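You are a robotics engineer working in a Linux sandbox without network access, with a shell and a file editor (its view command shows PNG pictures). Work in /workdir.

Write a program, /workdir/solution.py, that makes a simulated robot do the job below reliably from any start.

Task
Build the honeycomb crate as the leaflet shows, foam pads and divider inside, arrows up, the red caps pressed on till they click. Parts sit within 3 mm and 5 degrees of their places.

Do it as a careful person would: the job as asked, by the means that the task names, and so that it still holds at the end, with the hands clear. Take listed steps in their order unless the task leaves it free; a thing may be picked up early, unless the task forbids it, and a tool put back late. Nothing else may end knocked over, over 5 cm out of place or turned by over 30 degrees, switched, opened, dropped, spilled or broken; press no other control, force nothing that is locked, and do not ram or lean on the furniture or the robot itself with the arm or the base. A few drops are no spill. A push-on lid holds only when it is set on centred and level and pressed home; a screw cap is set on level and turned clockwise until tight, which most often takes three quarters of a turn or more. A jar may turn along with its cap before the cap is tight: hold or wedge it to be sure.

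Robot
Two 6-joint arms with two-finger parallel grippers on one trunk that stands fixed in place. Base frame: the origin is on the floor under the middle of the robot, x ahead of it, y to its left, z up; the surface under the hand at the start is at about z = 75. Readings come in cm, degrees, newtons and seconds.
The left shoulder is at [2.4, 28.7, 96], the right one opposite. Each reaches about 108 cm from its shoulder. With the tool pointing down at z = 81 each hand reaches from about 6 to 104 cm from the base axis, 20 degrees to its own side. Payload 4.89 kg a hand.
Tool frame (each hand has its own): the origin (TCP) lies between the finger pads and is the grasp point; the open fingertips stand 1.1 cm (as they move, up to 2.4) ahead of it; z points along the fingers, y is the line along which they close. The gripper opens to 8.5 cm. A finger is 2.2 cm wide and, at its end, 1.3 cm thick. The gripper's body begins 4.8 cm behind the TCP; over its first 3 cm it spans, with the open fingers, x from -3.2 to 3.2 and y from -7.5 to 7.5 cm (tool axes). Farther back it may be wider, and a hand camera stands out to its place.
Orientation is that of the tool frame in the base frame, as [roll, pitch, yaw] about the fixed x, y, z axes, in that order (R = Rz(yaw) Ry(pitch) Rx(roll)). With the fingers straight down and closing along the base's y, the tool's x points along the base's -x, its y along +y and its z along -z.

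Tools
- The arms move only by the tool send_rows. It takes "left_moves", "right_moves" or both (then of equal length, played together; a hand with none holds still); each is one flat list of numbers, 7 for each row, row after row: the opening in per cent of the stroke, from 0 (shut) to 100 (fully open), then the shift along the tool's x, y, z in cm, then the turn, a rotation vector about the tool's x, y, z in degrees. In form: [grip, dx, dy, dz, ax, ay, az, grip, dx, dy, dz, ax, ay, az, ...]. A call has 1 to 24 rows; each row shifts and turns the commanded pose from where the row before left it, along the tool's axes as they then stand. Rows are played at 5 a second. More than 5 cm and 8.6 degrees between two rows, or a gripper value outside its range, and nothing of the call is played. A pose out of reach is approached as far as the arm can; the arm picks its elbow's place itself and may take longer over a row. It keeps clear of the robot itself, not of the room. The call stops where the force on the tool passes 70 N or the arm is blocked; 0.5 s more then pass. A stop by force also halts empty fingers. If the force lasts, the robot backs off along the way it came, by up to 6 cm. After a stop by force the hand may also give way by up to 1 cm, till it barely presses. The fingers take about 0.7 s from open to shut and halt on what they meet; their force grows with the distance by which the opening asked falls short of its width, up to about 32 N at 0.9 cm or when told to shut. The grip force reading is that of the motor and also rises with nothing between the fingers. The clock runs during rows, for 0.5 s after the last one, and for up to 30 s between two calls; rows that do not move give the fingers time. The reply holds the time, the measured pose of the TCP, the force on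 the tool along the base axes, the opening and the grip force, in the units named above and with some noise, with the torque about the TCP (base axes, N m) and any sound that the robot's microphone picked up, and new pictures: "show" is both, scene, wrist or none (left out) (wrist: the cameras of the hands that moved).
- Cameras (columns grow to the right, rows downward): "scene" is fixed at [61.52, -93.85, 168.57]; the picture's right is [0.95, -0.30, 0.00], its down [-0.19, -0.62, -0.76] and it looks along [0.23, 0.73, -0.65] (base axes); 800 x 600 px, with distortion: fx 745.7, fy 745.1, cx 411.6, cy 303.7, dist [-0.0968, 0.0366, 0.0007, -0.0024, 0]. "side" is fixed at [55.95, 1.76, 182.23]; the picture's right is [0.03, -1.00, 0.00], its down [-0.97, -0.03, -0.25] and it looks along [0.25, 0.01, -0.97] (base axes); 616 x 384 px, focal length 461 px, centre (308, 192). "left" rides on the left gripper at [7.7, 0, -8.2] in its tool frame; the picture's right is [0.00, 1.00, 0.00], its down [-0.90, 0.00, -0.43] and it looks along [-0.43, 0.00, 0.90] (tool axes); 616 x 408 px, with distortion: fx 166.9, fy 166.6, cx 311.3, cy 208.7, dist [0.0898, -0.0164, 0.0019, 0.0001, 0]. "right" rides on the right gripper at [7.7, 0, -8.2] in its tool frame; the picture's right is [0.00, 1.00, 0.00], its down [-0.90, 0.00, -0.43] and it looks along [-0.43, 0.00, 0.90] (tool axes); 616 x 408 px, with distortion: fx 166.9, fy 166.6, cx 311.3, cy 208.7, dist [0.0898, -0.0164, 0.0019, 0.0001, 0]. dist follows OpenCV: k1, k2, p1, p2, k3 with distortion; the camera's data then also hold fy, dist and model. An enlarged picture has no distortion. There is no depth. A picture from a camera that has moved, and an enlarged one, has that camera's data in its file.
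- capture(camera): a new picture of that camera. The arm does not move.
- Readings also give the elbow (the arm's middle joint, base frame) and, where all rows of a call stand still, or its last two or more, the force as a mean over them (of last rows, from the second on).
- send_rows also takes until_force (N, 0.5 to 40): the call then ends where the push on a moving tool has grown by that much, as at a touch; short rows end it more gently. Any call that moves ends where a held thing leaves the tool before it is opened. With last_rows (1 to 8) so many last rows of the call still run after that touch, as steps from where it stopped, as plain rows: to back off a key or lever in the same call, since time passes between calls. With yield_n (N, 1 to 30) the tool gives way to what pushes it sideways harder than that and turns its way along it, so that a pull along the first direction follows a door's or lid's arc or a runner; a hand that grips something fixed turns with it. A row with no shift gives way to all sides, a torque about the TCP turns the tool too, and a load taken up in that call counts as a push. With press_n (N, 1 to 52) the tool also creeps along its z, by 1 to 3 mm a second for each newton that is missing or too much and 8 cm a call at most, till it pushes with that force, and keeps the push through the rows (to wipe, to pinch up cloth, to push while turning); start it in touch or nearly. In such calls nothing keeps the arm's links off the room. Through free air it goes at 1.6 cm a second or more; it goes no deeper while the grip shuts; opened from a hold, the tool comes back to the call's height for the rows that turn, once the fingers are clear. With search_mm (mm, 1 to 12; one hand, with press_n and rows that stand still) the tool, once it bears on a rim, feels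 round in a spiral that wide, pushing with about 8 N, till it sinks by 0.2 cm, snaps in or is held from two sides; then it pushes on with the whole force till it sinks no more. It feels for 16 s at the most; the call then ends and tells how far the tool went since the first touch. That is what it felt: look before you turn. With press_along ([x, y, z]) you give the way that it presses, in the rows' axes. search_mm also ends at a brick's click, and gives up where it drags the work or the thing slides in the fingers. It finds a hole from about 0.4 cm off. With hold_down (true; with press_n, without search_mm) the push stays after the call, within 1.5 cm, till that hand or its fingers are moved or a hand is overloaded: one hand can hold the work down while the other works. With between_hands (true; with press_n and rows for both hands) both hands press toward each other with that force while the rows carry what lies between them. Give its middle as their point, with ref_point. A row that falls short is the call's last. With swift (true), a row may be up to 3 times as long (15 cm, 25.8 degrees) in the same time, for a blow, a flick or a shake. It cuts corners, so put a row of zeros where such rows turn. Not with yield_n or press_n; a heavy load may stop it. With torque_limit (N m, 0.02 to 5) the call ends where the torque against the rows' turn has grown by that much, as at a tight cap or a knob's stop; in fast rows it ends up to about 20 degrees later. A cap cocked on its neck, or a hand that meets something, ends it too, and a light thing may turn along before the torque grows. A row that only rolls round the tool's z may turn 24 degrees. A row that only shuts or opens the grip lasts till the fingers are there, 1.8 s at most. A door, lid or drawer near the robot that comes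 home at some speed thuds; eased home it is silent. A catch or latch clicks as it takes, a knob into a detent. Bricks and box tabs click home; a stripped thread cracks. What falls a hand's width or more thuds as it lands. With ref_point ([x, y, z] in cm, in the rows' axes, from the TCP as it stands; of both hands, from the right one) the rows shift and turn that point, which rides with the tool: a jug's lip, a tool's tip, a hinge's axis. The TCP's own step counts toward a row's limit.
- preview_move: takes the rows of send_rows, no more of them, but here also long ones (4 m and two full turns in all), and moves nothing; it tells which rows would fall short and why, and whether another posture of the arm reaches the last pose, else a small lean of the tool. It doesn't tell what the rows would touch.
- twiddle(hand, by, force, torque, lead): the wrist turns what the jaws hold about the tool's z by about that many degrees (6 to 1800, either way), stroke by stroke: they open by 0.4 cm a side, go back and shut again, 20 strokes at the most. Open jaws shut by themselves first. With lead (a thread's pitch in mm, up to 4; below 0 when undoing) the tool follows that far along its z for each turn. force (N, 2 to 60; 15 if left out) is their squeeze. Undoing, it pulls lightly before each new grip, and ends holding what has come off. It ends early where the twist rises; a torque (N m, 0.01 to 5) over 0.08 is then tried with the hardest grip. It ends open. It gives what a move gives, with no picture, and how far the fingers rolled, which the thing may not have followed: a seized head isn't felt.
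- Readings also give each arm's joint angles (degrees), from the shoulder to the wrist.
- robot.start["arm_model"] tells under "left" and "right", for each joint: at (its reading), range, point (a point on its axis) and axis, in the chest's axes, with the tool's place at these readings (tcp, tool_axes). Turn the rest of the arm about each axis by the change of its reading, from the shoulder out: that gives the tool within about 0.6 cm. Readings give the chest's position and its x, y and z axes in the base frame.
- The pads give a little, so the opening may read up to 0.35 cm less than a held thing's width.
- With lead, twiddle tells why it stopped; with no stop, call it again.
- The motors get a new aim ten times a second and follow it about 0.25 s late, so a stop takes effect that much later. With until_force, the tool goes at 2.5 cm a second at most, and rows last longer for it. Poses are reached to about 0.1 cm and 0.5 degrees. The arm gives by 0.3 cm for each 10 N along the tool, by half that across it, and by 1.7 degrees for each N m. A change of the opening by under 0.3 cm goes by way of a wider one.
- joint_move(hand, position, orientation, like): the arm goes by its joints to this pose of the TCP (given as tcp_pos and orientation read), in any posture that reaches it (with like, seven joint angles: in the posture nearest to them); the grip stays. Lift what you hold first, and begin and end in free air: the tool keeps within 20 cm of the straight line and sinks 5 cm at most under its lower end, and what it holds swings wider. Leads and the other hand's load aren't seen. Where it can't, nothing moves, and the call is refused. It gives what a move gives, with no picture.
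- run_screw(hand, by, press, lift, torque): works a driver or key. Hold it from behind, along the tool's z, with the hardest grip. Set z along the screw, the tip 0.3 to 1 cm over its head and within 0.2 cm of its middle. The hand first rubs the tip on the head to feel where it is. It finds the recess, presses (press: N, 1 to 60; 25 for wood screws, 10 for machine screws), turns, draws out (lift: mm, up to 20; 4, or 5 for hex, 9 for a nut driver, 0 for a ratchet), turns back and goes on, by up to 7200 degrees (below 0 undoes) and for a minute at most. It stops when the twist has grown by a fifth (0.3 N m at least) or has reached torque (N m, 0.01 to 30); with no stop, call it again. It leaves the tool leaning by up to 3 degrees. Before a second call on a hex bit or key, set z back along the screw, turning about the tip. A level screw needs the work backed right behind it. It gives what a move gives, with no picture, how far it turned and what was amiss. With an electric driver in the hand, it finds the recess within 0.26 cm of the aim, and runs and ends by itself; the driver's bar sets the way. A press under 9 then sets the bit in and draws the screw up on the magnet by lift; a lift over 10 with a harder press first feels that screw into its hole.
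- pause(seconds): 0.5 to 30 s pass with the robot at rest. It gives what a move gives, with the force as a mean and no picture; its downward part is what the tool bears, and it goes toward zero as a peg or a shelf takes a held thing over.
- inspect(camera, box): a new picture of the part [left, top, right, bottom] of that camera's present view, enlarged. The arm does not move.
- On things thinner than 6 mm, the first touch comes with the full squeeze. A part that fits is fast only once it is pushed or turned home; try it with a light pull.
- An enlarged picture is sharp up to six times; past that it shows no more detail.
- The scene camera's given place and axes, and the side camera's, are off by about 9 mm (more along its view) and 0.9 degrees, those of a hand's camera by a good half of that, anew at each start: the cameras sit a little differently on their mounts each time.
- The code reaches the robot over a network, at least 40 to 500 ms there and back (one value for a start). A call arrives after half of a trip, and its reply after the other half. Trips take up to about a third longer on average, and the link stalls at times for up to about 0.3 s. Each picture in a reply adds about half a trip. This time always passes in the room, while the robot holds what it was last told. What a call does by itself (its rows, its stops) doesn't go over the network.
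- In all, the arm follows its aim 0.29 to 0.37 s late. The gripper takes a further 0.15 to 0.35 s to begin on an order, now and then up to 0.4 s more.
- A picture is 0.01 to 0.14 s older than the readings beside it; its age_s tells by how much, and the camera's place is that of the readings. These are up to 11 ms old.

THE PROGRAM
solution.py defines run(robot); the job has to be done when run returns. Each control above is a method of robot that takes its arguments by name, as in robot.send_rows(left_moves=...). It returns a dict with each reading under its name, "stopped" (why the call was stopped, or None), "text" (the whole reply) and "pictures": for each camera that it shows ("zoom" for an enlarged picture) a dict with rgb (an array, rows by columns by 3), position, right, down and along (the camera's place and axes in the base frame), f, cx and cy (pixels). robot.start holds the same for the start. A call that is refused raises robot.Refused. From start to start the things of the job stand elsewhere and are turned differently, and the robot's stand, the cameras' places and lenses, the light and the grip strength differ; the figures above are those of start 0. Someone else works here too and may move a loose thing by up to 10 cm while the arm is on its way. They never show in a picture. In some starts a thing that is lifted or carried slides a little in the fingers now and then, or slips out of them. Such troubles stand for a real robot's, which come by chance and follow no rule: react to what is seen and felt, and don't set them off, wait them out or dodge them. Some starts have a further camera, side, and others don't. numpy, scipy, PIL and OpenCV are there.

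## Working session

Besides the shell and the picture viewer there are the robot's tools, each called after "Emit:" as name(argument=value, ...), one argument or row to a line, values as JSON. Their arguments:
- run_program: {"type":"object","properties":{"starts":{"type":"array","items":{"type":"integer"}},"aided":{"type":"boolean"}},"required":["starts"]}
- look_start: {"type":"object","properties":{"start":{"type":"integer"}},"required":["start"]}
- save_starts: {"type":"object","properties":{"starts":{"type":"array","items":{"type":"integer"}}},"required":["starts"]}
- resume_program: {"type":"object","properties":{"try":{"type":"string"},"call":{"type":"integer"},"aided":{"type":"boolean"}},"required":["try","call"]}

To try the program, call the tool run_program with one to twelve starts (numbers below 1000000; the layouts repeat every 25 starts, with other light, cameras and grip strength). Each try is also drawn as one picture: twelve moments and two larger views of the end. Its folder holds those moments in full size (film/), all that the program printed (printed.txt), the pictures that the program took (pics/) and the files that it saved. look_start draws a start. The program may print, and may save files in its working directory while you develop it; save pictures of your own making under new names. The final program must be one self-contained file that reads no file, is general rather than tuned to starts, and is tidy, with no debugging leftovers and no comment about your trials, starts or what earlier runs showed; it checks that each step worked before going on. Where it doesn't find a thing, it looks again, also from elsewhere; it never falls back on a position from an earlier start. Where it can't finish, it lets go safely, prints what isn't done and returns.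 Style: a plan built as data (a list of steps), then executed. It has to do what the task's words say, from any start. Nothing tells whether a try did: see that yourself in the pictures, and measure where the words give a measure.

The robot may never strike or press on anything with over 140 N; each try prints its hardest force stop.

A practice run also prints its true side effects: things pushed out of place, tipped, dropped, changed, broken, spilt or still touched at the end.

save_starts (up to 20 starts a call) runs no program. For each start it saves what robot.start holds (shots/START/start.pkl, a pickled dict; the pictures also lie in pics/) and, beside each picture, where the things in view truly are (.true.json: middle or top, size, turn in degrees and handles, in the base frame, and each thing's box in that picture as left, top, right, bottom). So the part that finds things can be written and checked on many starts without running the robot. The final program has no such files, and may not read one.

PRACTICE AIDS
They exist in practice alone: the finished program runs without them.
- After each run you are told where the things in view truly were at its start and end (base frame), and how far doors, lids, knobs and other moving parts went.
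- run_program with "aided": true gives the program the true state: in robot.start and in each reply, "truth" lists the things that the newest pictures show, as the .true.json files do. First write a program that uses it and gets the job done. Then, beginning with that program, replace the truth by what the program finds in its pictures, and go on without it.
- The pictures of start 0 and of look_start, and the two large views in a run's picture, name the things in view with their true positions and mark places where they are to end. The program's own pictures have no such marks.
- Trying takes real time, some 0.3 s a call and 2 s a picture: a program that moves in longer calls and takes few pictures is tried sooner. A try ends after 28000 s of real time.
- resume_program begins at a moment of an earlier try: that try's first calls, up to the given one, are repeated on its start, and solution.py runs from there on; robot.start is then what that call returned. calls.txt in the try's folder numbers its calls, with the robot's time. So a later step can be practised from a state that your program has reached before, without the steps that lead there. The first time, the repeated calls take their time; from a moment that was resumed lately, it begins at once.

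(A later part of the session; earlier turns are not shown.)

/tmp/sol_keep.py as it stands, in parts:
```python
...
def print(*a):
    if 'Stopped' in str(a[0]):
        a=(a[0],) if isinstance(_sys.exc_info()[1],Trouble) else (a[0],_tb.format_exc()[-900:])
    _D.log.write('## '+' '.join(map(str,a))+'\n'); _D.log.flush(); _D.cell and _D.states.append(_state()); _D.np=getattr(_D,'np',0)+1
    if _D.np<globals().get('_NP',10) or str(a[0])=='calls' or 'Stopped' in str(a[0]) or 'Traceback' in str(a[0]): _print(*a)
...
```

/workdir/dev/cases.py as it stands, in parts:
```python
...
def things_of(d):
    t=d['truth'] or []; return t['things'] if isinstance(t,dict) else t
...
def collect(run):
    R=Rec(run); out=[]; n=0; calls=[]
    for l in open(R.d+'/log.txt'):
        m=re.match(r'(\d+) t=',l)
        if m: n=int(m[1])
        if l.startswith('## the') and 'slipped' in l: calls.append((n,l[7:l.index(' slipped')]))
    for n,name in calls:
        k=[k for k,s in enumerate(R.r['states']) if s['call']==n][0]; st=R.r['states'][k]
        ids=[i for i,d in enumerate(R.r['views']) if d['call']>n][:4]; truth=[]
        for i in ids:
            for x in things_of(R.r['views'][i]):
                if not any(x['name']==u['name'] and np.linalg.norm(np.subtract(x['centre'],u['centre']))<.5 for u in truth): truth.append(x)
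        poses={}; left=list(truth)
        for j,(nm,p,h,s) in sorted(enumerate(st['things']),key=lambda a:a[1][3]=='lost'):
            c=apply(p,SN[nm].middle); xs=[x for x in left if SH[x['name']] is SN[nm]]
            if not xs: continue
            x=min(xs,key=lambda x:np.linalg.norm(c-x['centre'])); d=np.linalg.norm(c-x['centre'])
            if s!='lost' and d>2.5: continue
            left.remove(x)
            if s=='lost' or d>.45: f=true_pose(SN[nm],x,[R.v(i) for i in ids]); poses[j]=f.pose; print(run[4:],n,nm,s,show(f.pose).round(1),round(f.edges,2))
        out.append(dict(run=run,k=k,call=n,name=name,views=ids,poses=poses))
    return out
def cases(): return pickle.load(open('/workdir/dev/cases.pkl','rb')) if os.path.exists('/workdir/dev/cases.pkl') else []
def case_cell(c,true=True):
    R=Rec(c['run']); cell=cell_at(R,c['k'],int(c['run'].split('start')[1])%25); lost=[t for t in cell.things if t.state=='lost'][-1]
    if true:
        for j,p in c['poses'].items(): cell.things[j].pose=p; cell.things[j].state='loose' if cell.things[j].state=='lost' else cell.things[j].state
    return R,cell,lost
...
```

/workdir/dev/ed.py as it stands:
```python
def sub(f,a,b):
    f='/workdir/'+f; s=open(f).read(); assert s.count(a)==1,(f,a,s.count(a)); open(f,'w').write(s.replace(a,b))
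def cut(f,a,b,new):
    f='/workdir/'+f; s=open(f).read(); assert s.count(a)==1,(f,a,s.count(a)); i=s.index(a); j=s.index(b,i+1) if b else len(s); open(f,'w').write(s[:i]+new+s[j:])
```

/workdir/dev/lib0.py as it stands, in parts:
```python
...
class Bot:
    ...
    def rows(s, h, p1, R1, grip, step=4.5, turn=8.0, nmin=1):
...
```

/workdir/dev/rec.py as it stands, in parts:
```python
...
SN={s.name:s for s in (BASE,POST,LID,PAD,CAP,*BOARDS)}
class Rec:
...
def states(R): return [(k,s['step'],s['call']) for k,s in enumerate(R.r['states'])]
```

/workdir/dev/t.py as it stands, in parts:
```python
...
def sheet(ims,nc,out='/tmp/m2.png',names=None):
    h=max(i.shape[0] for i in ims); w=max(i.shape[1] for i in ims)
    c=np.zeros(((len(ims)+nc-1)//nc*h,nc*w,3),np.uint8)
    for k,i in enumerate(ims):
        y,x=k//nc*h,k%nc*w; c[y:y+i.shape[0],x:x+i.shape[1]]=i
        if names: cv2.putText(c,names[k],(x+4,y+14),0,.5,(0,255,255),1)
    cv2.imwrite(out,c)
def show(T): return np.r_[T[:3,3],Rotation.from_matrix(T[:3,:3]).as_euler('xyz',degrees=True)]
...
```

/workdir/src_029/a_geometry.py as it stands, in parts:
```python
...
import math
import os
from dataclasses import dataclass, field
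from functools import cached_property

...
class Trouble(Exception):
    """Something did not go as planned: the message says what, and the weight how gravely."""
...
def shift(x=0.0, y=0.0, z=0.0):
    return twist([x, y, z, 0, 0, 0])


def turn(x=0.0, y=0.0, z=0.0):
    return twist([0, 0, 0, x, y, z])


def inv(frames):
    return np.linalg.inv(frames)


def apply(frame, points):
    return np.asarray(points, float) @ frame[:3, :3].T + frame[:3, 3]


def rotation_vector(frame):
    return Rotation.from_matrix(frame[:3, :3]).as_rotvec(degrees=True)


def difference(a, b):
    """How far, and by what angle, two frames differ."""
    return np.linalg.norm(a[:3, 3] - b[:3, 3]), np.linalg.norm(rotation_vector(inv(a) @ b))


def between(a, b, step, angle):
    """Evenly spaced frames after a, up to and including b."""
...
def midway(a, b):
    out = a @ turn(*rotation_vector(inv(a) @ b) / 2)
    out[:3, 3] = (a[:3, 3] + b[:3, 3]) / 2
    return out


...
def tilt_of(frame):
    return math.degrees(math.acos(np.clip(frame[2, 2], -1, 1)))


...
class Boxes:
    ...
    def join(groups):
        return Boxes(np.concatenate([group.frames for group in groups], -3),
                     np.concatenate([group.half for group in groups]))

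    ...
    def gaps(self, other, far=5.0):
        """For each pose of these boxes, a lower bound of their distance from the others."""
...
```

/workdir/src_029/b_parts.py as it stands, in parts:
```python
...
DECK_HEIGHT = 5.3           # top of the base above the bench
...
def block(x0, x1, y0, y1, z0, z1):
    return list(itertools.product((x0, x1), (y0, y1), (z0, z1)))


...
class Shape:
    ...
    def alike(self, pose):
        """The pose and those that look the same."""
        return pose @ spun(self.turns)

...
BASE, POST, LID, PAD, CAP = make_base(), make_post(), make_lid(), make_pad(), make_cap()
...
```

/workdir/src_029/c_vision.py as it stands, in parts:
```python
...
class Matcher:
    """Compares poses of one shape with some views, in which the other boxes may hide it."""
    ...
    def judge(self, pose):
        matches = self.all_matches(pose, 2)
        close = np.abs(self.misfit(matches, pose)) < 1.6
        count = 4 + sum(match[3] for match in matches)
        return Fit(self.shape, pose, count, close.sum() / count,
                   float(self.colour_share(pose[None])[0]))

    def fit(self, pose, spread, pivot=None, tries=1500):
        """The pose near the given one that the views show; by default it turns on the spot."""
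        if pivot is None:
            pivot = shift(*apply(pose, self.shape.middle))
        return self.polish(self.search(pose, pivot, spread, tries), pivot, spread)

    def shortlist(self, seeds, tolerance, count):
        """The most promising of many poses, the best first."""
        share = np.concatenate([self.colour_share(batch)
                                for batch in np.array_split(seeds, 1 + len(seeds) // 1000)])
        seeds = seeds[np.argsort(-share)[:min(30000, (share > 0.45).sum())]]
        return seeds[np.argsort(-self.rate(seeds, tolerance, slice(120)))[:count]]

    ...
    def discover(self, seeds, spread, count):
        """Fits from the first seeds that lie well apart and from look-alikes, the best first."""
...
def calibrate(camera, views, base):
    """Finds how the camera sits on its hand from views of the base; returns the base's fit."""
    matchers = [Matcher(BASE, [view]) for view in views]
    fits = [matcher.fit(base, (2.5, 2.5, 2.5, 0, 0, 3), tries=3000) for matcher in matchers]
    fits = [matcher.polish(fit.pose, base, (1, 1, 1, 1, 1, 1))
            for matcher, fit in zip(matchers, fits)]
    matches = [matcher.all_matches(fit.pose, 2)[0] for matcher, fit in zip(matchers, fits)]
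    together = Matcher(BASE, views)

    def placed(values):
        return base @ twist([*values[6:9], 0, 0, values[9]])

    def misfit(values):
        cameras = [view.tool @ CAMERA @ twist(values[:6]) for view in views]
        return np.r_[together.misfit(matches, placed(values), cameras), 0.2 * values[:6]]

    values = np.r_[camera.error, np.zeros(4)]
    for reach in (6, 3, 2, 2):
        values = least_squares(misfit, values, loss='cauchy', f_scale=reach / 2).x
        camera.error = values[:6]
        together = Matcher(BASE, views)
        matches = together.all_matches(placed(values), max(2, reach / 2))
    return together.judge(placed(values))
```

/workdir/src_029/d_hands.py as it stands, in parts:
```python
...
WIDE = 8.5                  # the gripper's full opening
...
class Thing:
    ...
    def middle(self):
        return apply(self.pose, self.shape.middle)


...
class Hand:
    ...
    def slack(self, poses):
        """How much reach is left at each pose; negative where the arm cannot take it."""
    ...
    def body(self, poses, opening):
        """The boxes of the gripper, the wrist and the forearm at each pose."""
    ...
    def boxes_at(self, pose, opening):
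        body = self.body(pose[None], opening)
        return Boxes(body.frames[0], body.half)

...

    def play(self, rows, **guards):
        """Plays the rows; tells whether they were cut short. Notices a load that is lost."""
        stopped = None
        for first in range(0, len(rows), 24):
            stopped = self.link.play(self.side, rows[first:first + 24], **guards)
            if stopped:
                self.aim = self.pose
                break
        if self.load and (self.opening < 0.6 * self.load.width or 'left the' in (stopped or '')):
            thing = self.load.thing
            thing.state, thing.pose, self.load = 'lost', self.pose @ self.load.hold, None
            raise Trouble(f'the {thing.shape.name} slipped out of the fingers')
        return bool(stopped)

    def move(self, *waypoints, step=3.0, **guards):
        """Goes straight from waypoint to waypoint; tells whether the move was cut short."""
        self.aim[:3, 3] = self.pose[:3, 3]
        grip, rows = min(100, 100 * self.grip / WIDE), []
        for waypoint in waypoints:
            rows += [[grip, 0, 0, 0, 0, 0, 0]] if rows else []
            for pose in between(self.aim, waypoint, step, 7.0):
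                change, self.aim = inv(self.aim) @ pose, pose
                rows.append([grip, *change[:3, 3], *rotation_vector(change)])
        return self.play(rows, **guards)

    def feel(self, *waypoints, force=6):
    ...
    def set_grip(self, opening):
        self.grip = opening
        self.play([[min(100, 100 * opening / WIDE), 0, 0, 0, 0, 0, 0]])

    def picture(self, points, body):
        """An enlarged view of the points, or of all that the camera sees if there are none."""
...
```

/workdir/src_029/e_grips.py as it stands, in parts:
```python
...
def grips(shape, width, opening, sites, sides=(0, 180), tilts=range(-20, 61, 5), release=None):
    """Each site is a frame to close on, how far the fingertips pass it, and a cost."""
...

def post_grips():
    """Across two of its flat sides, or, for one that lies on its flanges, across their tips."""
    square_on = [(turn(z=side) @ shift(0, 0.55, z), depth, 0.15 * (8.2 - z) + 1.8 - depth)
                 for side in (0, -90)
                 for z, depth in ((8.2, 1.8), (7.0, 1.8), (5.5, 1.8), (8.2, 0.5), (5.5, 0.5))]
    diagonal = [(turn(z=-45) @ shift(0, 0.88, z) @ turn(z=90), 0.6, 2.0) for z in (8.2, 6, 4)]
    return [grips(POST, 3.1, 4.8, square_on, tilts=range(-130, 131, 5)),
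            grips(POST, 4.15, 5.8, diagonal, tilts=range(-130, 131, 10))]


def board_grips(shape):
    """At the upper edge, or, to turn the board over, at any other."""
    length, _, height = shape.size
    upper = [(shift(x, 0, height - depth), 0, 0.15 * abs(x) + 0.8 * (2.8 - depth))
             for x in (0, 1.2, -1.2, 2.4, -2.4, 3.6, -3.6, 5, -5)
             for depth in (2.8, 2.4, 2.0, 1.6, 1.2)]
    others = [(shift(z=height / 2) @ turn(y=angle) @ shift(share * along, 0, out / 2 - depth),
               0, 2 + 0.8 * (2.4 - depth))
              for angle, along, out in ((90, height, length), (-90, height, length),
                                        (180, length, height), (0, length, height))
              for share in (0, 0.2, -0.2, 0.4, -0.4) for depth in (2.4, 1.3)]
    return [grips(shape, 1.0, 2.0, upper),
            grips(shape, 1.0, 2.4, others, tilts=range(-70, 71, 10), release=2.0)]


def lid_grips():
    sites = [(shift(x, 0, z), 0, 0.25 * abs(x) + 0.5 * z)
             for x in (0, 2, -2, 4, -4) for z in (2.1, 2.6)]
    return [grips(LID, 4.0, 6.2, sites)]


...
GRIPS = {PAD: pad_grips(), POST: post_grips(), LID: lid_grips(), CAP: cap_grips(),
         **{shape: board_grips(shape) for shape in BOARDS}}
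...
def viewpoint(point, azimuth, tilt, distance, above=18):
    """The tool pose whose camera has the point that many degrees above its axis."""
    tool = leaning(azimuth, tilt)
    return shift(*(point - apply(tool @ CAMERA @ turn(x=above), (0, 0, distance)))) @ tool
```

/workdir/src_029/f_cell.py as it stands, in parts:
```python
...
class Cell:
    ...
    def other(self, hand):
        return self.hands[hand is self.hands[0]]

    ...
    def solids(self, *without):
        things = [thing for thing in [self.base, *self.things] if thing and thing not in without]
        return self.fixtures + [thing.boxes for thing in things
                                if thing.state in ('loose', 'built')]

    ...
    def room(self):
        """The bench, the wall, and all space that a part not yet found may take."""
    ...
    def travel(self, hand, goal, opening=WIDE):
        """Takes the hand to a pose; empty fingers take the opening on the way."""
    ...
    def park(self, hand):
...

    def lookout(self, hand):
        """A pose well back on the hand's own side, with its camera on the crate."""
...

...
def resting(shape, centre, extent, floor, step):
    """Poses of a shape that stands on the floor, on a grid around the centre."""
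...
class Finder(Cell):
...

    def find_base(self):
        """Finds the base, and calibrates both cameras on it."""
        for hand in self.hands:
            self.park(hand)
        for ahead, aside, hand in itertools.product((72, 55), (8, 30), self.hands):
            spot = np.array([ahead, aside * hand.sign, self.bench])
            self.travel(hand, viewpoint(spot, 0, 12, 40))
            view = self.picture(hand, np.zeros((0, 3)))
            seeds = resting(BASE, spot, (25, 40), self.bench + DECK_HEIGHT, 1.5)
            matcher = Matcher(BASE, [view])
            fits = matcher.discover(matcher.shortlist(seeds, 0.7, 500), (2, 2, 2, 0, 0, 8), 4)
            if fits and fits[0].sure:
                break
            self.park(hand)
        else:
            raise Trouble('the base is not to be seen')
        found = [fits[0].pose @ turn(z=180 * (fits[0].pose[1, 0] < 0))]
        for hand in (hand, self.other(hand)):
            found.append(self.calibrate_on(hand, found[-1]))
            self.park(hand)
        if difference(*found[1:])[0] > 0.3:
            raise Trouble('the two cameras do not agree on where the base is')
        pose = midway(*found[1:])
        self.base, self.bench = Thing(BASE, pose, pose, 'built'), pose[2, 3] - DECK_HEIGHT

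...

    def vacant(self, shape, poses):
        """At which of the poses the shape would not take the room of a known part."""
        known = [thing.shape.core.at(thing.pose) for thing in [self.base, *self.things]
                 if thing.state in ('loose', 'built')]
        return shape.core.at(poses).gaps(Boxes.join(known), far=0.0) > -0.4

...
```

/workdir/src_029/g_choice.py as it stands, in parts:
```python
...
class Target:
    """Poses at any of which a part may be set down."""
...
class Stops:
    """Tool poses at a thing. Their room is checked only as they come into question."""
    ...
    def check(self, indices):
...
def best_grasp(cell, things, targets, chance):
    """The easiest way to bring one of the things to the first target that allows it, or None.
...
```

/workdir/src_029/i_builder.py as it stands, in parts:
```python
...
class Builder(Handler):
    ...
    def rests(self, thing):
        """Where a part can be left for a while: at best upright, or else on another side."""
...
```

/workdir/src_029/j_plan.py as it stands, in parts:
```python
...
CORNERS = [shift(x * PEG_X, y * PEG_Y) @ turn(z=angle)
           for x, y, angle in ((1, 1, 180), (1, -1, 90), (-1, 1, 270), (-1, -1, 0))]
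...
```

```bash
cd /workdir; python3 - <<'E'
exec(open('/workdir/dev/cases.py').read())
C=cases()
for i in (2,7,3):
    c=C[i]; R=Rec(c['run']); print(c['run'],c['views'],states(R)[-6:])
    for v in c['views'][:4]:
        print(v,[(x['name'],x['centre'],x['tilt'],x['yaw']) for x in things_of(R.r['views'][v]) if 'post' in x['name']])
R=Rec(C[2]['run']); R2=Rec(C[7]['run']); R3=Rec(C[3]['run'])
ims=[cv2.imread(f'{r.d}/v{v}.png') for r,c in ((R,C[2]),(R2,C[7]),(R3,C[3])) for v in c['views'][:2]]
sheet([cv2.resize(i,(616,408)) for i in ims],2,names=list('aabbcc'))
E
sed -n 1,40p dev/t.py | cut -c1-200
```

```text
027_start48 [89, 90, 91, 92] [(13, 7, 325), (14, 7, 325), (15, 7, 325), (16, 7, 325), (17, 7, 325), (18, 7, 325)]
89 [('corner post', [90.6, -16.1, 82.1], 0, -90.0), ('corner post', [90.7, -9.7, 76.9], 95, 0.0), ('corner post', [81.8, 14.1, 86.6], 0, 180.0), ('corner post', [68.5, 14.1, 86.6], 0, -90.0)]
90 [('corner post', [90.6, -16.1, 82.1], 0, -90.0), ('corner post', [90.7, -9.7, 76.9], 95, 0.0), ('corner post', [81.8, 14.1, 86.6], 0, 180.0), ('corner post', [68.5, 14.1, 86.6], 0, -90.0)]
91 [('corner post', [90.6, -16.1, 82.1], 0, -90.0), ('corner post', [90.7, -9.7, 76.9], 95, 0.0), ('corner post', [81.8, 14.1, 86.6], 0, 180.0), ('corner post', [68.5, 14.1, 86.6], 0, -90.0)]
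92 [('corner post', [90.6, -16.1, 82.1], 0, -90.0), ('corner post', [90.7, -9.7, 76.9], 95, 0.0), ('corner post', [81.8, 14.1, 86.6], 0, 180.0), ('corner post', [68.5, 14.1, 86.6], 0, -90.0)]
028_start52 [65, 66, 67, 68] [(13, 8, 340), (14, 8, 378), (15, 8, 378), (16, 8, 378), (17, 8, 378), (18, 8, 378)]
65 [('corner post', [103.4, -21.0, 76.5], 90, -56.0), ('corner post', [90.5, -20.0, 82.1], 0, 0.0), ('corner post', [89.5, -25.0, 82.1], 0, 90.0), ('corner post', [68.6, 14.0, 86.6], 0, -89.0)]
66 [('corner post', [103.4, -21.0, 76.5], 90, -56.0), ('corner post', [90.5, -20.0, 82.1], 0, 0.0), ('corner post', [89.5, -25.0, 82.1], 0, 90.0), ('corner post', [68.6, 14.0, 86.6], 0, -89.0)]
67 [('corner post', [103.4, -21.0, 76.5], 90, -56.0), ('corner post', [90.5, -20.0, 82.1], 0, 0.0), ('corner post', [89.5, -25.0, 82.1], 0, 90.0), ('corner post', [68.6, 14.0, 86.6], 0, -89.0)]
68 [('corner post', [103.4, -21.0, 76.5], 90, -56.0), ('corner post', [90.5, -20.0, 82.1], 0, 0.0), ('corner post', [89.5, -25.0, 82.1], 0, 90.0), ('corner post', [68.6, 14.0, 86.6], 0, -89.0)]
028_start49 [62, 63, 64, 65] [(17, 8, 450), (18, 8, 450), (19, 8, 450), (20, 8, 450), (21, 8, 450), (22, 8, 450)]
62 [('corner post', [88.7, -16.0, 82.3], 18, -90.0), ('corner post', [90.5, -20.0, 82.1], 0, 0.0), ('corner post', [89.5, -25.0, 82.1], 0, 90.0), ('corner post', [86.8, -11.4, 76.3], 90, -49.0)]
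63 [('corner post', [88.7, -16.0, 82.3], 18, -90.0), ('corner post', [90.5, -20.0, 82.1], 0, 0.0), ('corner post', [89.5, -25.0, 82.1], 0, 90.0), ('corner post', [86.8, -11.4, 76.3], 90, -49.0)]
64 [('corner post', [88.7, -16.0, 82.3], 18, -90.0), ('corner post', [90.5, -20.0, 82.1], 0, 0.0), ('corner post', [89.5, -25.0, 82.1], 0, 90.0), ('corner post', [86.8, -11.4, 76.3], 90, -49.0)]
65 [('corner post', [88.7, -16.0, 82.3], 18, -90.0), ('corner post', [90.5, -20.0, 82.1], 0, 0.0), ('corner post', [89.5, -25.0, 82.1], 0, 90.0), ('corner post', [86.8, -11.4, 76.3], 90, -49.0)]
import sys,glob,pickle,time
src=''.join(open(f).read() for f in sorted(glob.glob('/workdir/src/[a-z]_*.py')))
exec(compile(src,'sol','exec'),globals())
np.set_printoptions(precision=3,suppress=True,linewidth=170)
def tool_of(st,h):
    T=np.eye(4); T[:3,3]=st[h+'_tcp_pos']; T[:3,:3]=Rotation.from_euler('xyz',st[h+'_orientation'],degrees=True).as_matrix(); return T
def load(f,h,cam):
    d=pickle.load(open(f,'rb')); st=d['state']
    body=Boxes.join([gripper_boxes(st[k+'_width']).at(tool_of(st,k)) for k in ('left','right')])
    v=View(d['pic'],cam,tool_of(st,h),body); v.st=st; v.raw=d['pic']['rgb']; return v
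def overlay(m,pose,i=0,sc=2,shade=True):
    v=m.views[i]; im=(np.clip(v.rgb,0,1)**.8*255).astype(np.uint8)[:,:,::-1].copy()
    im=cv2.resize(im,None,fx=sc,fy=sc,interpolation=cv2.INTER_CUBIC)
    shape=m.shape; local=(inv(v.pose)@pose)[None].astype(np.float32)
    seen=m.sight(v,m.depths[i],local,shape.points)[2][0]&m.contours(local,...)[0]
    seen[seen]=~shape.hides(inv(local[0])[:3,3],shape.points[seen])
    pts,edges,normals,n=m.matches(v,m.depths[i],pose,2)
    ok={tuple(p) for p,e,nn in zip(pts,edges,normals) if abs((v.project(apply(pose,[p]))[0]-e)@nn)<1.6}
    for p,q in zip(shape.points[seen],v.project(apply(pose,shape.points[seen]))):
        cv2.circle(im,tuple(int(x) for x in ((q+.5)*sc-.5)*16),int(16*max(1,sc*.6)),(0,255,0) if tuple(p) in ok else (255,0,255),-1,cv2.LINE_AA,4)
    if shade:
        d=cv2.resize(m.depths[i],None,fx=sc,fy=sc,interpolation=cv2.INTER_NEAREST)[:im.shape[0],:im.shape[1]]
        cs,_=cv2.findContours((d<1000).astype(np.uint8),cv2.RETR_LIST,cv2.CHAIN_APPROX_SIMPLE); cv2.drawContours(im,cs,-1,(255,255,0),1)
    return im
def sheet(ims,nc,out='/tmp/m2.png',names=None):
    h=max(i.shape[0] for i in ims); w=max(i.shape[1] for i in ims)
    c=np.zeros(((len(ims)+nc-1)//nc*h,nc*w,3),np.uint8)
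    for k,i in enumerate(ims):
        y,x=k//nc*h,k%nc*w; c[y:y+i.shape[0],x:x+i.shape[1]]=i
        if names: cv2.putText(c,names[k],(x+4,y+14),0,.5,(0,255,255),1)
    cv2.imwrite(out,c)
def show(T): return np.r_[T[:3,3],Rotation.from_matrix(T[:3,:3]).as_euler('xyz',degrees=True)]
def geofit(make,x0,sets,reaches=(8,5,3,2,2),prior=1.):
    """make(x)->list of convex bodies with stable vertex order; sets=[(views,pose)]"""
    x=np.array(x0,float)
    for reach in reaches:
        sh=make(x); V0=np.concatenate([h.points for h in sh.hulls]); data=[]
        # express each sample as a blend of its edge's two vertices
        E=[]; off=0
        for h in sh.hulls:
```

View /tmp/m2.png

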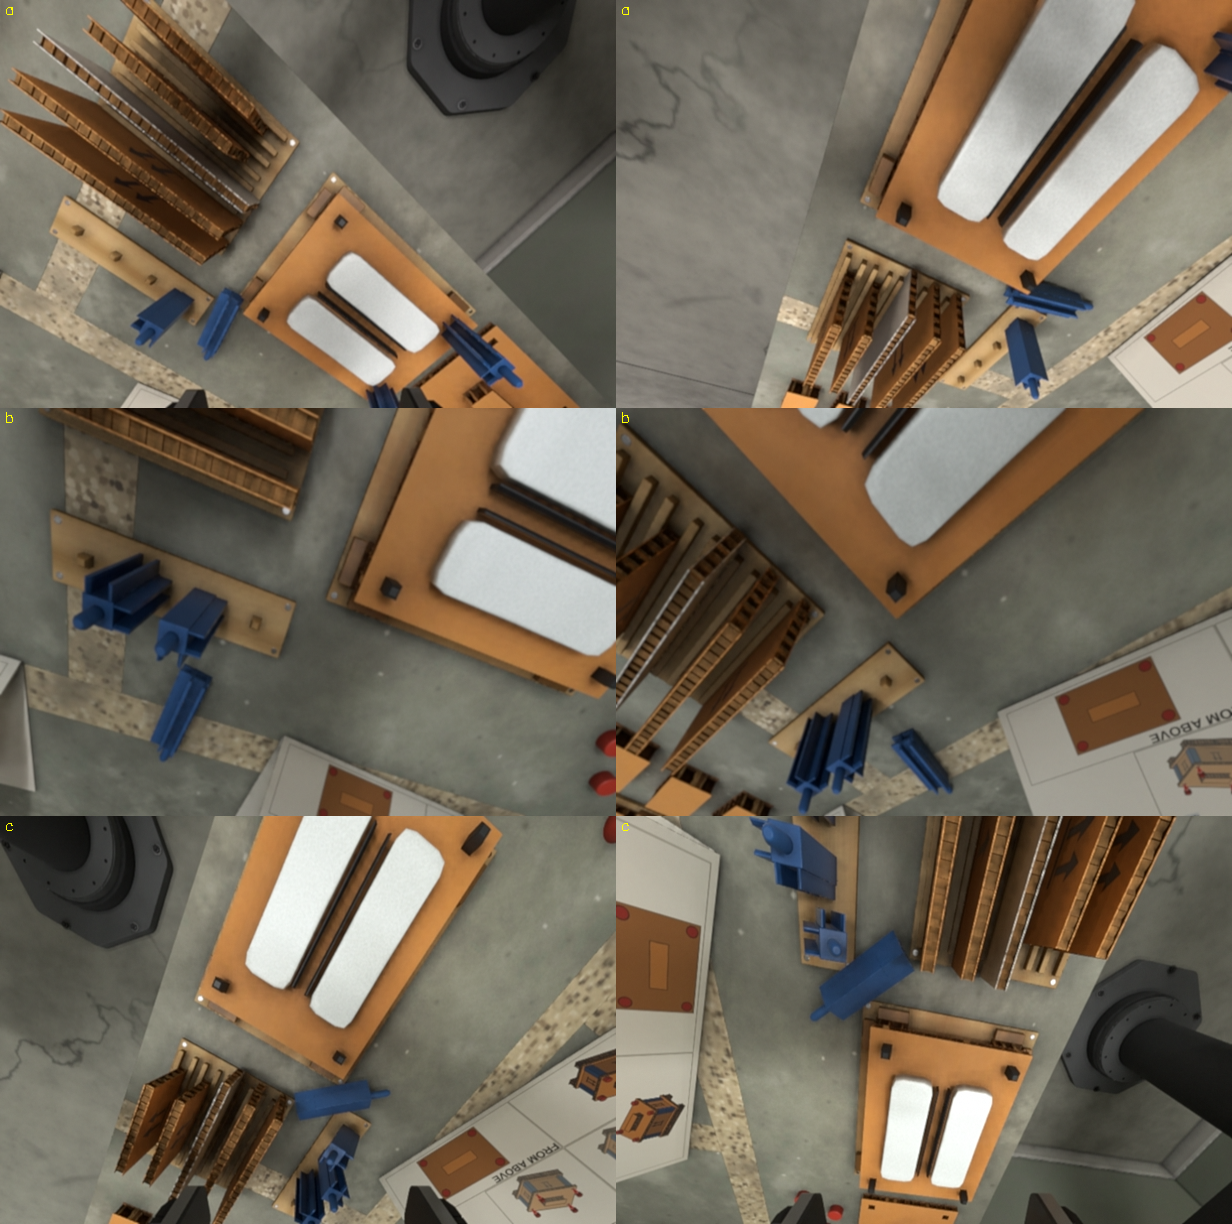

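```bash
cd /workdir; python3 - <<'E'
exec(open('dev/ed.py').read())
sub('src/d_hands.py','''        grip, rows = min(100, 100 * self.grip / WIDE), []
        for waypoint in waypoints:
            rows += [[grip, 0, 0, 0, 0, 0, 0]] if rows else []
            for pose in between(self.aim, waypoint, step, 7.0):
                change, self.aim = inv(self.aim) @ pose, pose
                rows.append([grip, *change[:3, 3], *rotation_vector(change)])
        return self.play(rows, **guards)
''','''        rows = []
        for waypoint in waypoints:
            for pose in between(self.aim, waypoint, step, 7.0):
                rows.append(self.row(inv(self.aim) @ pose))
                self.aim = pose
            rows.append(self.row())
        return self.play(rows[:-1] if guards else rows + [self.row()], **guards)
''')
sub('src/d_hands.py','''    def play(self, rows, **guards):
        """Plays''','''    def row(self, change=shift()):
        return [min(100, 100 * self.grip / WIDE), *change[:3, 3], *rotation_vector(change)]

    def play(self, rows, **guards):
        """Plays''')
sub('src/d_hands.py','''        self.play([[min(100, 100 * opening / WIDE), 0, 0, 0, 0, 0, 0]])''','''        self.play([self.row()])''')
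cut('src/f_cell.py','    def find_base(self):','    def vacant(self','''    def glimpse_base(self):
        """The hand whose camera first sees the base, and roughly where that is."""
        for ahead, aside, hand in itertools.product((72, 55), (8, 30), self.hands):
            spot = np.array([ahead, aside * hand.sign, self.bench])
            self.travel(hand, viewpoint(spot, 0, 12, 40))
            matcher = Matcher(BASE, [self.picture(hand, np.zeros((0, 3)))])
            seeds = resting(BASE, spot, (25, 40), self.bench + DECK_HEIGHT, 1.5)
            fits = matcher.discover(matcher.shortlist(seeds, 0.7, 500), (2, 2, 2, 0, 0, 8), 4)
            if fits and fits[0].sure:
                return hand, fits[0].pose @ turn(z=180 * (fits[0].pose[1, 0] < 0))
            self.park(hand)
        raise Trouble('the base is not to be seen')

    def calibrate_on(self, hand, base):
        stations = [(0, 25, 24, 20, 0), (-75, 28, 24, 20, 9), (-95, 0, 24, 20, -9),
                    (-30, -12, 27, 20, 0), (0, 3, 22, 30, 12), (75, 0, 24, 20, 0),
                    (60, 18, 25, 20, -8), (-45, 35, 50, -5, 0)]
        deck = apply(base, block(-14, 14, -10.7, 10.7, -1, 1))
        views = []
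        for azimuth, tilt, distance, above, aside in stations:
            pose = viewpoint(base[:3, 3], azimuth * hand.sign, tilt, distance, above)
            with suppress(Trouble):
                self.travel(hand, pose @ shift(y=aside * hand.sign))
                views.append(self.picture(hand, deck))
        self.park(hand)
        if len(views) < 5:
            raise Trouble(f'the {hand.side} hand cannot get a good look at the base')
        return calibrate(hand.camera, views, base)

    def find_base(self):
        """Finds the base, and calibrates both cameras on it till they agree."""
        for hand in self.hands:
            self.park(hand)
        for _ in range(3):
            hand, rough = self.glimpse_base()
            first = self.calibrate_on(hand, rough)
            second = self.calibrate_on(self.other(hand), first.pose)
            if min(first.edges, second.edges) > 0.7 and difference(first.pose, second.pose)[0] < 0.3:
                pose = midway(first.pose, second.pose)
                self.base, self.bench = Thing(BASE, pose, pose, 'built'), pose[2, 3] - DECK_HEIGHT
                return
        raise Trouble('the two cameras do not agree on where the base is')

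''')
sub('src/a_geometry.py','import os\nfrom dataclasses','import os\nfrom contextlib import suppress\nfrom dataclasses')
sub('src/c_vision.py','''    matchers = [Matcher(BASE, [view]) for view in views]
    fits = [matcher.fit(base''','''    camera.error = np.zeros(6)
    matchers = [Matcher(BASE, [view]) for view in views]
    fits = [matcher.fit(base''')
sub('src/c_vision.py','values = np.r_[camera.error, np.zeros(4)]','values = np.zeros(10)')
cut('src/e_grips.py','def post_grips():','def lid_grips','''def post_grips():
    """Across two of its flat sides, across the tips of its flanges, or by its pin."""
    square_on = [(turn(z=side) @ shift(0, 0.55, z), depth, 0.15 * (8.2 - z) + 1.8 - depth)
                 for side in (0, -90) for z in (8.2, 7.0, 5.5, 3.5, 1.6) for depth in (1.8, 0.5)]
    diagonal = [(turn(z=-45) @ shift(0, 0.88, z) @ turn(z=90), 0.6, 2.0) for z in (8.2, 6, 4, 1.6)]
    pin = [(shift(z=11.4), 0.6, 4.0)]
    return [grips(POST, 3.1, 4.8, square_on, tilts=range(-180, 180, 5)),
            grips(POST, 4.15, 5.8, diagonal, tilts=range(-180, 180, 10)),
            grips(POST, 1.0, 2.6, pin, range(0, 360, 12), range(-130, 131, 10))]


def board_grips(shape):
    """At the upper edge, or, for one that has fallen over, at any edge."""
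    length, _, height = shape.size
    upper = [(shift(x, 0, height - depth), 0, 0.15 * abs(x) + 0.8 * (2.8 - depth))
             for x in (0, 1.2, -1.2, 2.4, -2.4, 3.6, -3.6, 5, -5)
             for depth in (2.8, 2.4, 2.0, 1.6, 1.2)]
    others = [(shift(z=height / 2) @ turn(y=angle) @ shift(along, 0, out / 2 - depth),
               0, 2 + 0.8 * (2.4 - depth))
              for angle, side, out in ((90, height, length), (-90, height, length),
                                       (180, length, height), (0, length, height))
              for along in np.linspace(1.2 - side / 2, side / 2 - 1.2, round(side / 2))
              for depth in (2.4, 1.3)]
    return [grips(shape, 1.0, 2.0, upper),
            grips(shape, 1.0, 2.4, others, tilts=range(-80, 81, 10), release=2.0)]


''')
E
cat > /tmp/k1.py <<'E'
exec(open('/workdir/dev/cases.py').read())
C=cases()
def P(x,r): T=shift(*x); T[:3,:3]=Rotation.from_euler('xyz',r,degrees=True).as_matrix(); return T
for i,p in ((2,P((84.36,-10.14,76.85),(-177.4,-84.5,6.4))),(7,P((97.27,-19.27,75.93),(-39.55,-89.83,-151.8)))):
    c=C[i]; R=Rec(c['run']); ks=[k for k,s in enumerate(R.r['states']) if s['call']==c['call']]
    print(ks,[[(j,t[0],t[3]) for j,t in enumerate(R.r['states'][k]['things']) if t[3] in('lost','held')] for k in ks])
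    j=[j for j,t in enumerate(R.r['states'][c['k']]['things']) if t[3]=='lost'][0]; c['poses'][j]=p
c=C[3]; R=Rec(c['run']); print([(j,show(p).round(1)) for j,p in c['poses'].items()]); print([(j,show(t[1]).round(1)) for j,t in enumerate(R.r['states'][c['k']]['things']) if t[0]=='post'])
pickle.dump(C,open('/workdir/dev/cases.pkl','wb'))
print({s.name:[len(g.tools) for g in GRIPS[s]] for s in GRIPS})
E
time python3 /tmp/k1.py
```

```text
[10, 11] [[(10, 'post', 'held')], [(10, 'post', 'lost')]]Traceback (most recent call last):
  File "/tmp/k1.py", line 7, in <module>
    j=[j for j,t in enumerate(R.r['states'][c['k']]['things']) if t[3]=='lost'][0]; c['poses'][j]=p
      ~~~~~~~~~~~~~~~~~~~~~~~~~~~~~~~~~~~~~~~~~~~~~~~~~~~~~~~~~~~~~~~~~~~~~~~~~^^^
IndexError: list index out of range

real	0m1.338s
user	0m1.059s
sys	0m0.280s
```

```bash
cd /workdir; sed -i "s/if s\['call'\]==n\]\[0\]/if s['call']==n][-1]/" dev/cases.py; cat > /tmp/k1.py <<'E'
exec(open('/workdir/dev/cases.py').read())
C=cases()
def P(x,r): T=shift(*x); T[:3,:3]=Rotation.from_euler('xyz',r,degrees=True).as_matrix(); return T
for i,p in ((2,P((84.36,-10.14,76.85),(-177.4,-84.5,6.4))),(7,P((97.27,-19.27,75.93),(-39.55,-89.83,-151.8)))):
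    c=C[i]; R=Rec(c['run']); c['k']=[k for k,s in enumerate(R.r['states']) if s['call']==c['call']][-1]
    j=[j for j,t in enumerate(R.r['states'][c['k']]['things']) if t[3]=='lost'][0]; c['poses'][j]=p
c=C[3]; R=Rec(c['run']); th=R.r['states'][c['k']]['things']
h=th[9][2]; p=shift(*h[:3,3])@turn(y=-17)@shift(*-h[:3,3])@h; p=shift(0,0,.2)@p
m=Matcher(POST,[R.v(i) for i in c['views']]); f=m.fit(p,(.6,.6,.3,5,5,8),tries=3000); print(show(f.pose),f.edges,apply(f.pose,POST.middle)); c['poses'][9]=f.pose
for i in (6,8,9,11,16):
    c=C[i]; R=Rec(c['run']); th=R.r['states'][c['k']]['things']
    for j,p in c['poses'].items():
        if th[j][3]=='loose':
            s=SN[th[j][0]]; m=Matcher(s,[R.v(i) for i in c['views']]); f=m.fit(th[j][1],(2,.3,.15,16,1,2),th[j][1],3000); print(i,th[j][0],show(f.pose).round(1),round(f.edges,2),apply(f.pose,s.middle).round(1),'was',round(m.judge(p).edges,2),'stale',round(m.judge(th[j][1]).edges,2)); c['poses'][j]=f.pose
pickle.dump(C,open('/workdir/dev/cases.pkl','wb'))
print({s.name:[len(g.tools) for g in GRIPS[s]] for s in GRIPS})
E
time python3 /tmp/k1.py
cat > /tmp/k2.py <<'E'
exec(open('/workdir/dev/cases.py').read())
for i,c in enumerate(cases()):
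    if sys.argv[1:] and str(i) not in sys.argv[1:]: continue
    R,cell,t=case_cell(c); out=[]
    for h in cell.hands:
        for gi,g in enumerate(GRIPS[t.shape]):
            s=Stops(cell,h,t,t.pose@g.tools,(g.opening,g.width)); s.check(np.arange(len(g.tools))); n=np.isfinite(s.costs).sum()
            if n: out.append(f'{h.side[0]}{gi}:{n}({(s.costs+g.costs).min():.1f})')
    print(i,c['run'][4:],c['name'],t.middle.round(0),round(tilt_of(t.pose)),' '.join(out))
E
time python3 /tmp/k2.py
```

```text
[ 90.014 -15.473  76.171  17.919   0.067 -90.484] 0.8739393939393939 [ 88.579 -16.018  82.381]
6 short wall [ 69.4 -24.5  76.2  -4.2   1.4  90. ] 0.6 [ 69.  -24.4  81.1] was 0.64 stale 0.27
8 short wall [ 69.8 -24.2  75.8 -12.   -1.7  90.4] 0.68 [ 68.7 -24.4  80.7] was 0.66 stale 0.47
9 short wall [ 69.7 -24.5  75.7 -11.8  -0.3  90.2] 0.62 [ 68.7 -24.5  80.6] was 0.62 stale 0.34
11 short wall [ 69.6 -24.4  75.7 -11.9  -0.8  88.8] 0.67 [ 68.6 -24.4  80.6] was 0.67 stale 0.5
16 long wall [ 76.  -24.4  76.   14.7  -1.7  89.9] 0.52 [ 77.2 -24.5  80.9] was 0.51 stale 0.23
{'pad': [2246], 'post': [2232, 224, 602], 'lid': [302], 'cap': [1872, 4104], 'divider': [1372, 1500], 'long wall': [1388, 1504], 'short wall': [1478, 1288]}
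0 start48 pad [72.  4. 81.] 5 l0:54(2.3) r0:54(2.3)
1 start48 cap [91.  8. 76.] 1 l0:147(1.4) l1:4(4.0) r0:7(3.3)
2 start48 post [ 91. -10.  77.] 95 
3 start49 post [ 87. -11.  76.] 91 r2:4(4.6)
4 start50 divider [ 73. -24.  80.] 0 l0:20(3.4) r0:180(1.8)
5 start50 long wall [83.  3. 82.] 69 
6 start50 long wall [ 73. -25.  80.] 50 l1:24(3.1) r1:72(3.0)
7 start52 post [103. -21.  76.] 90 
8 start54 divider [ 71. -20.  80.] 30 l0:3(3.0) l1:3(3.4) r0:88(1.1) r1:44(2.6)
9 start54 long wall [ 76. -24.  81.] 1 l0:303(1.3) l1:137(2.5) r0:1372(0.0) r1:521(2.0)
10 start54 lid [75. 38. 77.] 0 l0:148(1.1)
11 start55 divider [ 71. -19.  80.] 30 l0:16(2.0) l1:4(3.1) r0:118(1.1) r1:45(2.6)
12 start56 long wall [82.  4. 85.] 1 l0:769(0.2) l1:141(2.0) r0:480(0.5) r1:93(2.4)
13 start56 long wall [ 76. -24.  81.] 1 l0:240(1.4) l1:108(2.6) r0:1292(0.0) r1:476(2.0)
14 start56 short wall [78.  3. 90.] 83 
15 start56 lid [74. 33. 77.] 0 l0:175(1.1)
16 start57 divider [ 76. -13.  83.] 27 l1:12(4.1) r0:352(0.8) r1:59(2.7)
17 start58 short wall [ 74. -20.  77.] 90 
18 start60 long wall [ 80. -25.  81.] 0 l0:6(4.2) l1:11(4.3) r0:763(0.7) r1:237(2.8)
19 start60 long wall [ 73. -17.  83.] 16 l0:322(0.9) l1:132(2.3) r0:1190(0.1) r1:317(2.1)
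20 start60 short wall [ 70. -23.  81.] 0 l0:243(1.7) l1:53(3.1) r0:747(0.7) r1:145(2.8)
real	0m4.555s
user	0m4.230s
sys	0m0.355s

real	0m28.013s
user	0m24.740s
sys	0m3.248s
```

```bash
cd /workdir; cat > /tmp/k3.py <<'E'
exec(open('/workdir/dev/cases.py').read())
C=cases()
for i in (2,3,7):
    c=C[i]; R,cell,t=case_cell(c); out=[]
    free=[p for p in CORNERS if not any(u.shape is POST and u.state=='built' and difference(u.pose,cell.base.pose@p)[0]<2 for u in cell.things)]
    for u in cell.things:
        if u.shape is POST and u is not t and u.state=='loose': u.pose=cell.base.pose@free.pop(0); u.state='built'
    for h in cell.hands:
        for gi,g in enumerate(GRIPS[t.shape]):
            s=Stops(cell,h,t,t.pose@g.tools,(g.opening,g.width)); s.check(np.arange(len(g.tools))); n=np.isfinite(s.costs).sum()
            if n: out.append(f'{h.side[0]}{gi}:{n}({(s.costs+g.costs).min():.1f})')
    g=cell.best_grasp([t],[Target(POST.alike(cell.base.pose@free[0]),2.4)]); g2=cell.best_grasp([t],cell.rests(t))
    print(i,' '.join(out),'direct',bool(g),'rest',g2 and show(g2.goal))
ims=[cv2.imread(f"/workdir/runs/{C[i]['run']}/v{v}.png") for i in (5,14,17) for v in C[i]['views'][:2]]
sheet([cv2.resize(i,(560,371)) for i in ims],2,names=list('aabbcc'))
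for i in (5,14,17): print([(j,show(p).round(1)) for j,p in C[i]['poses'].items()])
E
python3 /tmp/k3.py
```

```text
2 r0:3(2.9) direct False rest None
3 r2:12(4.6) direct False rest None
7 r0:2(4.5) direct False rest None
[(12, array([  85.2,   -1.1,   80.6,   64.5,  -34. , -140.9]))]
[(15, array([ 74.8,  -0.7,  89.3, -83.1,  -9. , -38.7]))]
[(14, array([ 69.5, -19.1,  77.4, -89.6,   0.2, -96.4]))]
```

View /tmp/m2.png

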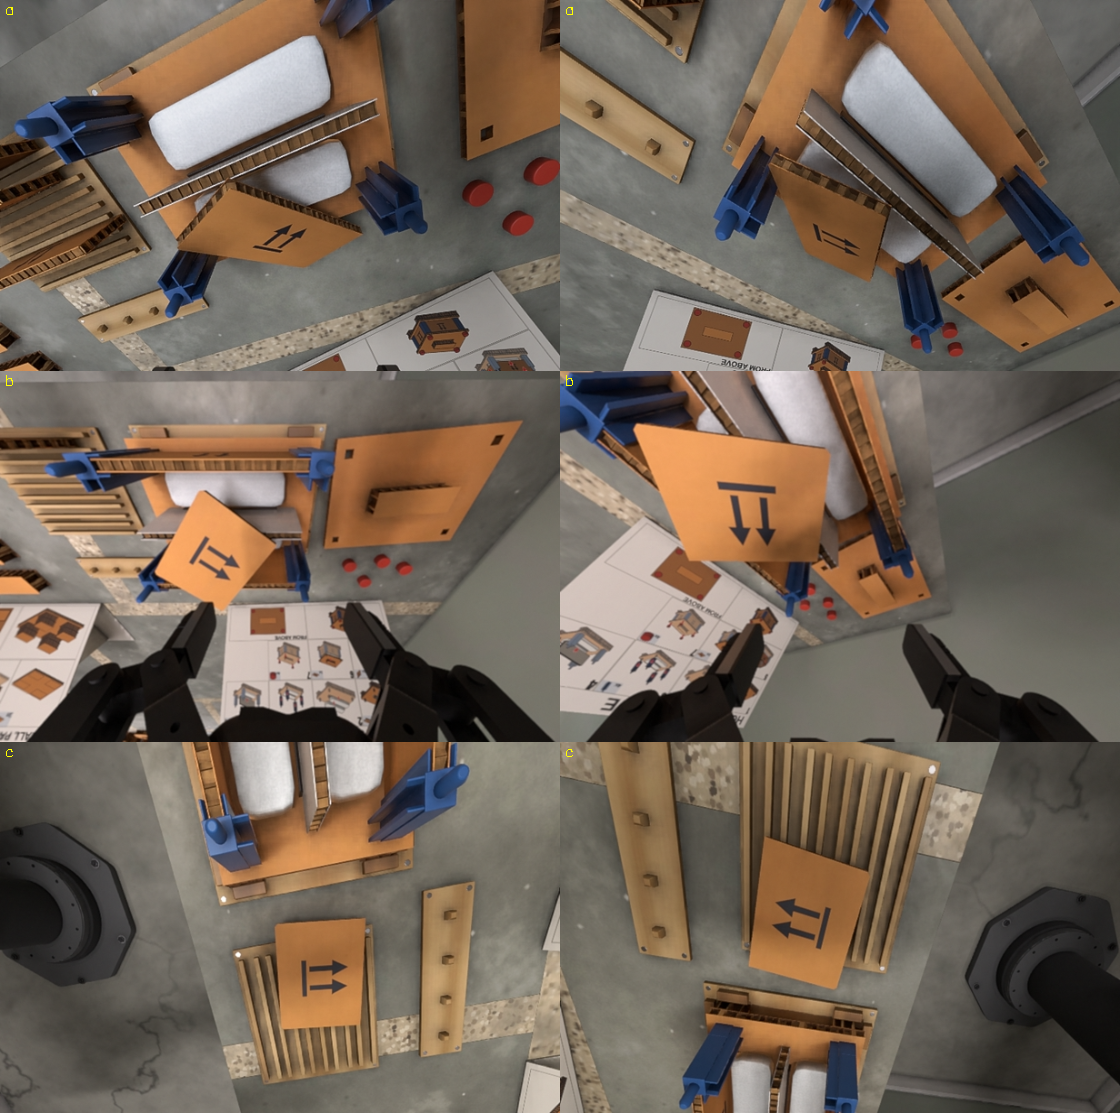

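```bash
cd /workdir; cat > /tmp/k4.py <<'E'
exec(open('/workdir/dev/cases.py').read())
C=cases()
from collections import Counter
for i in map(int,sys.argv[1:]):
    c=C[i]; R,cell,t=case_cell(c)
    if t.shape is POST:
        free=[p for p in CORNERS if not any(u.shape is POST and u.state=='built' and difference(u.pose,cell.base.pose@p)[0]<2 for u in cell.things)]
        for u in cell.things:
            if u.shape is POST and u is not t and u.state=='loose': u.pose=cell.base.pose@free.pop(0); u.state='built'
    print('case',i,'axes z',t.pose[2,:3].round(2),'low',apply(t.pose,t.shape.vertices)[:,2].min().round(2),cell.bench.round(2))
    for h in cell.hands:
        for gi,g in enumerate(GRIPS[t.shape]):
            T=t.pose@g.tools; sl=np.minimum(h.slack(T),h.slack(shift(z=4)@T)); body=h.body(T,g.opening)
            names=['room','watcher']+['fix']*len(cell.fixtures)+[u.shape.name+str(u.middle[:2].round()) for u in [cell.base,*cell.things] if u is not t and u.state in('loose','built')]
            obs=[cell.room(),cell.other(h).boxes_at(cell.lookout(cell.other(h)),WIDE)]+cell.solids(t)
            G=np.array([body.gaps(o) for o in obs]); ok=sl>.3; gap=G.min(0)
            best=np.argsort(-np.where(ok,gap,-99))[:3]
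            print(' ',h.side,gi,'reach',ok.sum(),'offbench',(G[0]>.2).sum(),'both',(ok&(G[0]>.2)).sum(),[(round(gap[b],2),names[G[:,b].argmin()],T[b,:3,2].round(1).tolist()) for b in best if ok[b]][:2],Counter(names[k] for k in G.argmin(0)[ok&(G[0]>.2)&(gap<.2)]).most_common(2))
E
python3 /tmp/k4.py 2 7 5 14 | sed 's/np.float64//g'
```

```text
case 2 axes z [ 1.  -0.  -0.1] low 74.9 75.0
  left 0 reach 375 offbench 194 both 51 [((-0.14), 'base[75.  4.]', [0.3, 0.1, -0.9]), ((-0.14), 'base[75.  4.]', [0.3, 0.1, -0.9])] [('post[68. -6.]', 40), ('base[75.  4.]', 11)]
  left 1 reach 9 offbench 0 both 0 [((-6.11), 'post[68. -6.]', [0.8, 0.5, -0.4]), ((-8.1), 'base[75.  4.]', [0.9, 0.4, -0.3])] []
  left 2 reach 0 offbench 0 both 0 [] []
  right 0 reach 382 offbench 194 both 50 [((0.4), 'fix', [-0.0, 0.0, -1.0]), ((0.32), 'fix', [0.1, 0.0, -1.0])] [('fix', 20), ('base[75.  4.]', 19)]
  right 1 reach 70 offbench 0 both 0 [((-0.73), 'fix', [-0.2, 0.7, -0.7]), ((-0.88), 'long wall[ 76. -24.]', [-0.0, 0.7, -0.7])] []
  right 2 reach 0 offbench 0 both 0 [] []
case 7 axes z [ 1. -0.  0.] low 74.93 75.01
  left 0 reach 0 offbench 104 both 0 [] []
  left 1 reach 0 offbench 0 both 0 [] []
  left 2 reach 0 offbench 6 both 0 [] []
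  right 0 reach 307 offbench 104 both 16 [((0.44), 'room', [0.2, -0.0, -1.0]), ((0.44), 'room', [0.2, -0.0, -1.0])] []
  right 1 reach 60 offbench 0 both 0 [((-1.23), 'room', [0.1, 0.7, -0.7]), ((-1.24), 'room', [0.1, 0.7, -0.7])] []
  right 2 reach 0 offbench 6 both 0 [] []
case 5 axes z [0.56 0.75 0.36] low 74.92 75.0
  left 0 reach 705 offbench 1067 both 705 [((-1.1), 'divider[75.  4.]', [0.7, 0.0, -0.7]), ((-1.17), 'divider[75.  4.]', [0.7, -0.1, -0.7])] [('divider[75.  4.]', 594), ('post[82. 14.]', 91)]
  left 1 reach 388 offbench 697 both 386 [((-1.1), 'divider[75.  4.]', [0.7, 0.0, -0.7]), ((-1.1), 'divider[75.  4.]', [0.7, 0.0, -0.7])] [('divider[75.  4.]', 313), ('post[69. -6.]', 34)]
  right 0 reach 369 offbench 1160 both 369 [((-1.1), 'divider[75.  4.]', [0.7, 0.0, -0.7]), ((-1.17), 'divider[75.  4.]', [0.7, -0.1, -0.7])] [('divider[75.  4.]', 357), ('post[82. 14.]', 9)]
  right 1 reach 386 offbench 650 both 384 [((-0.57), 'post[69. -6.]', [0.6, 0.7, -0.5]), ((-0.64), 'post[69. -6.]', [0.6, 0.7, -0.5])] [('divider[75.  4.]', 278), ('post[69. -6.]', 65)]
case 14 axes z [ 0.16 -0.98  0.12] low 87.86 74.95
  left 0 reach 0 offbench 1319 both 0 [] []
  left 1 reach 292 offbench 816 both 0 [((-4.81), 'room', [0.7, -0.7, 0.1]), ((-4.81), 'room', [0.7, -0.7, 0.1])] []
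  right 0 reach 0 offbench 1478 both 0 [] []
  right 1 reach 320 offbench 814 both 0 [((-4.11), 'fix', [0.5, 0.9, 0.1]), ((-4.11), 'fix', [0.5, 0.9, 0.1])] []
```

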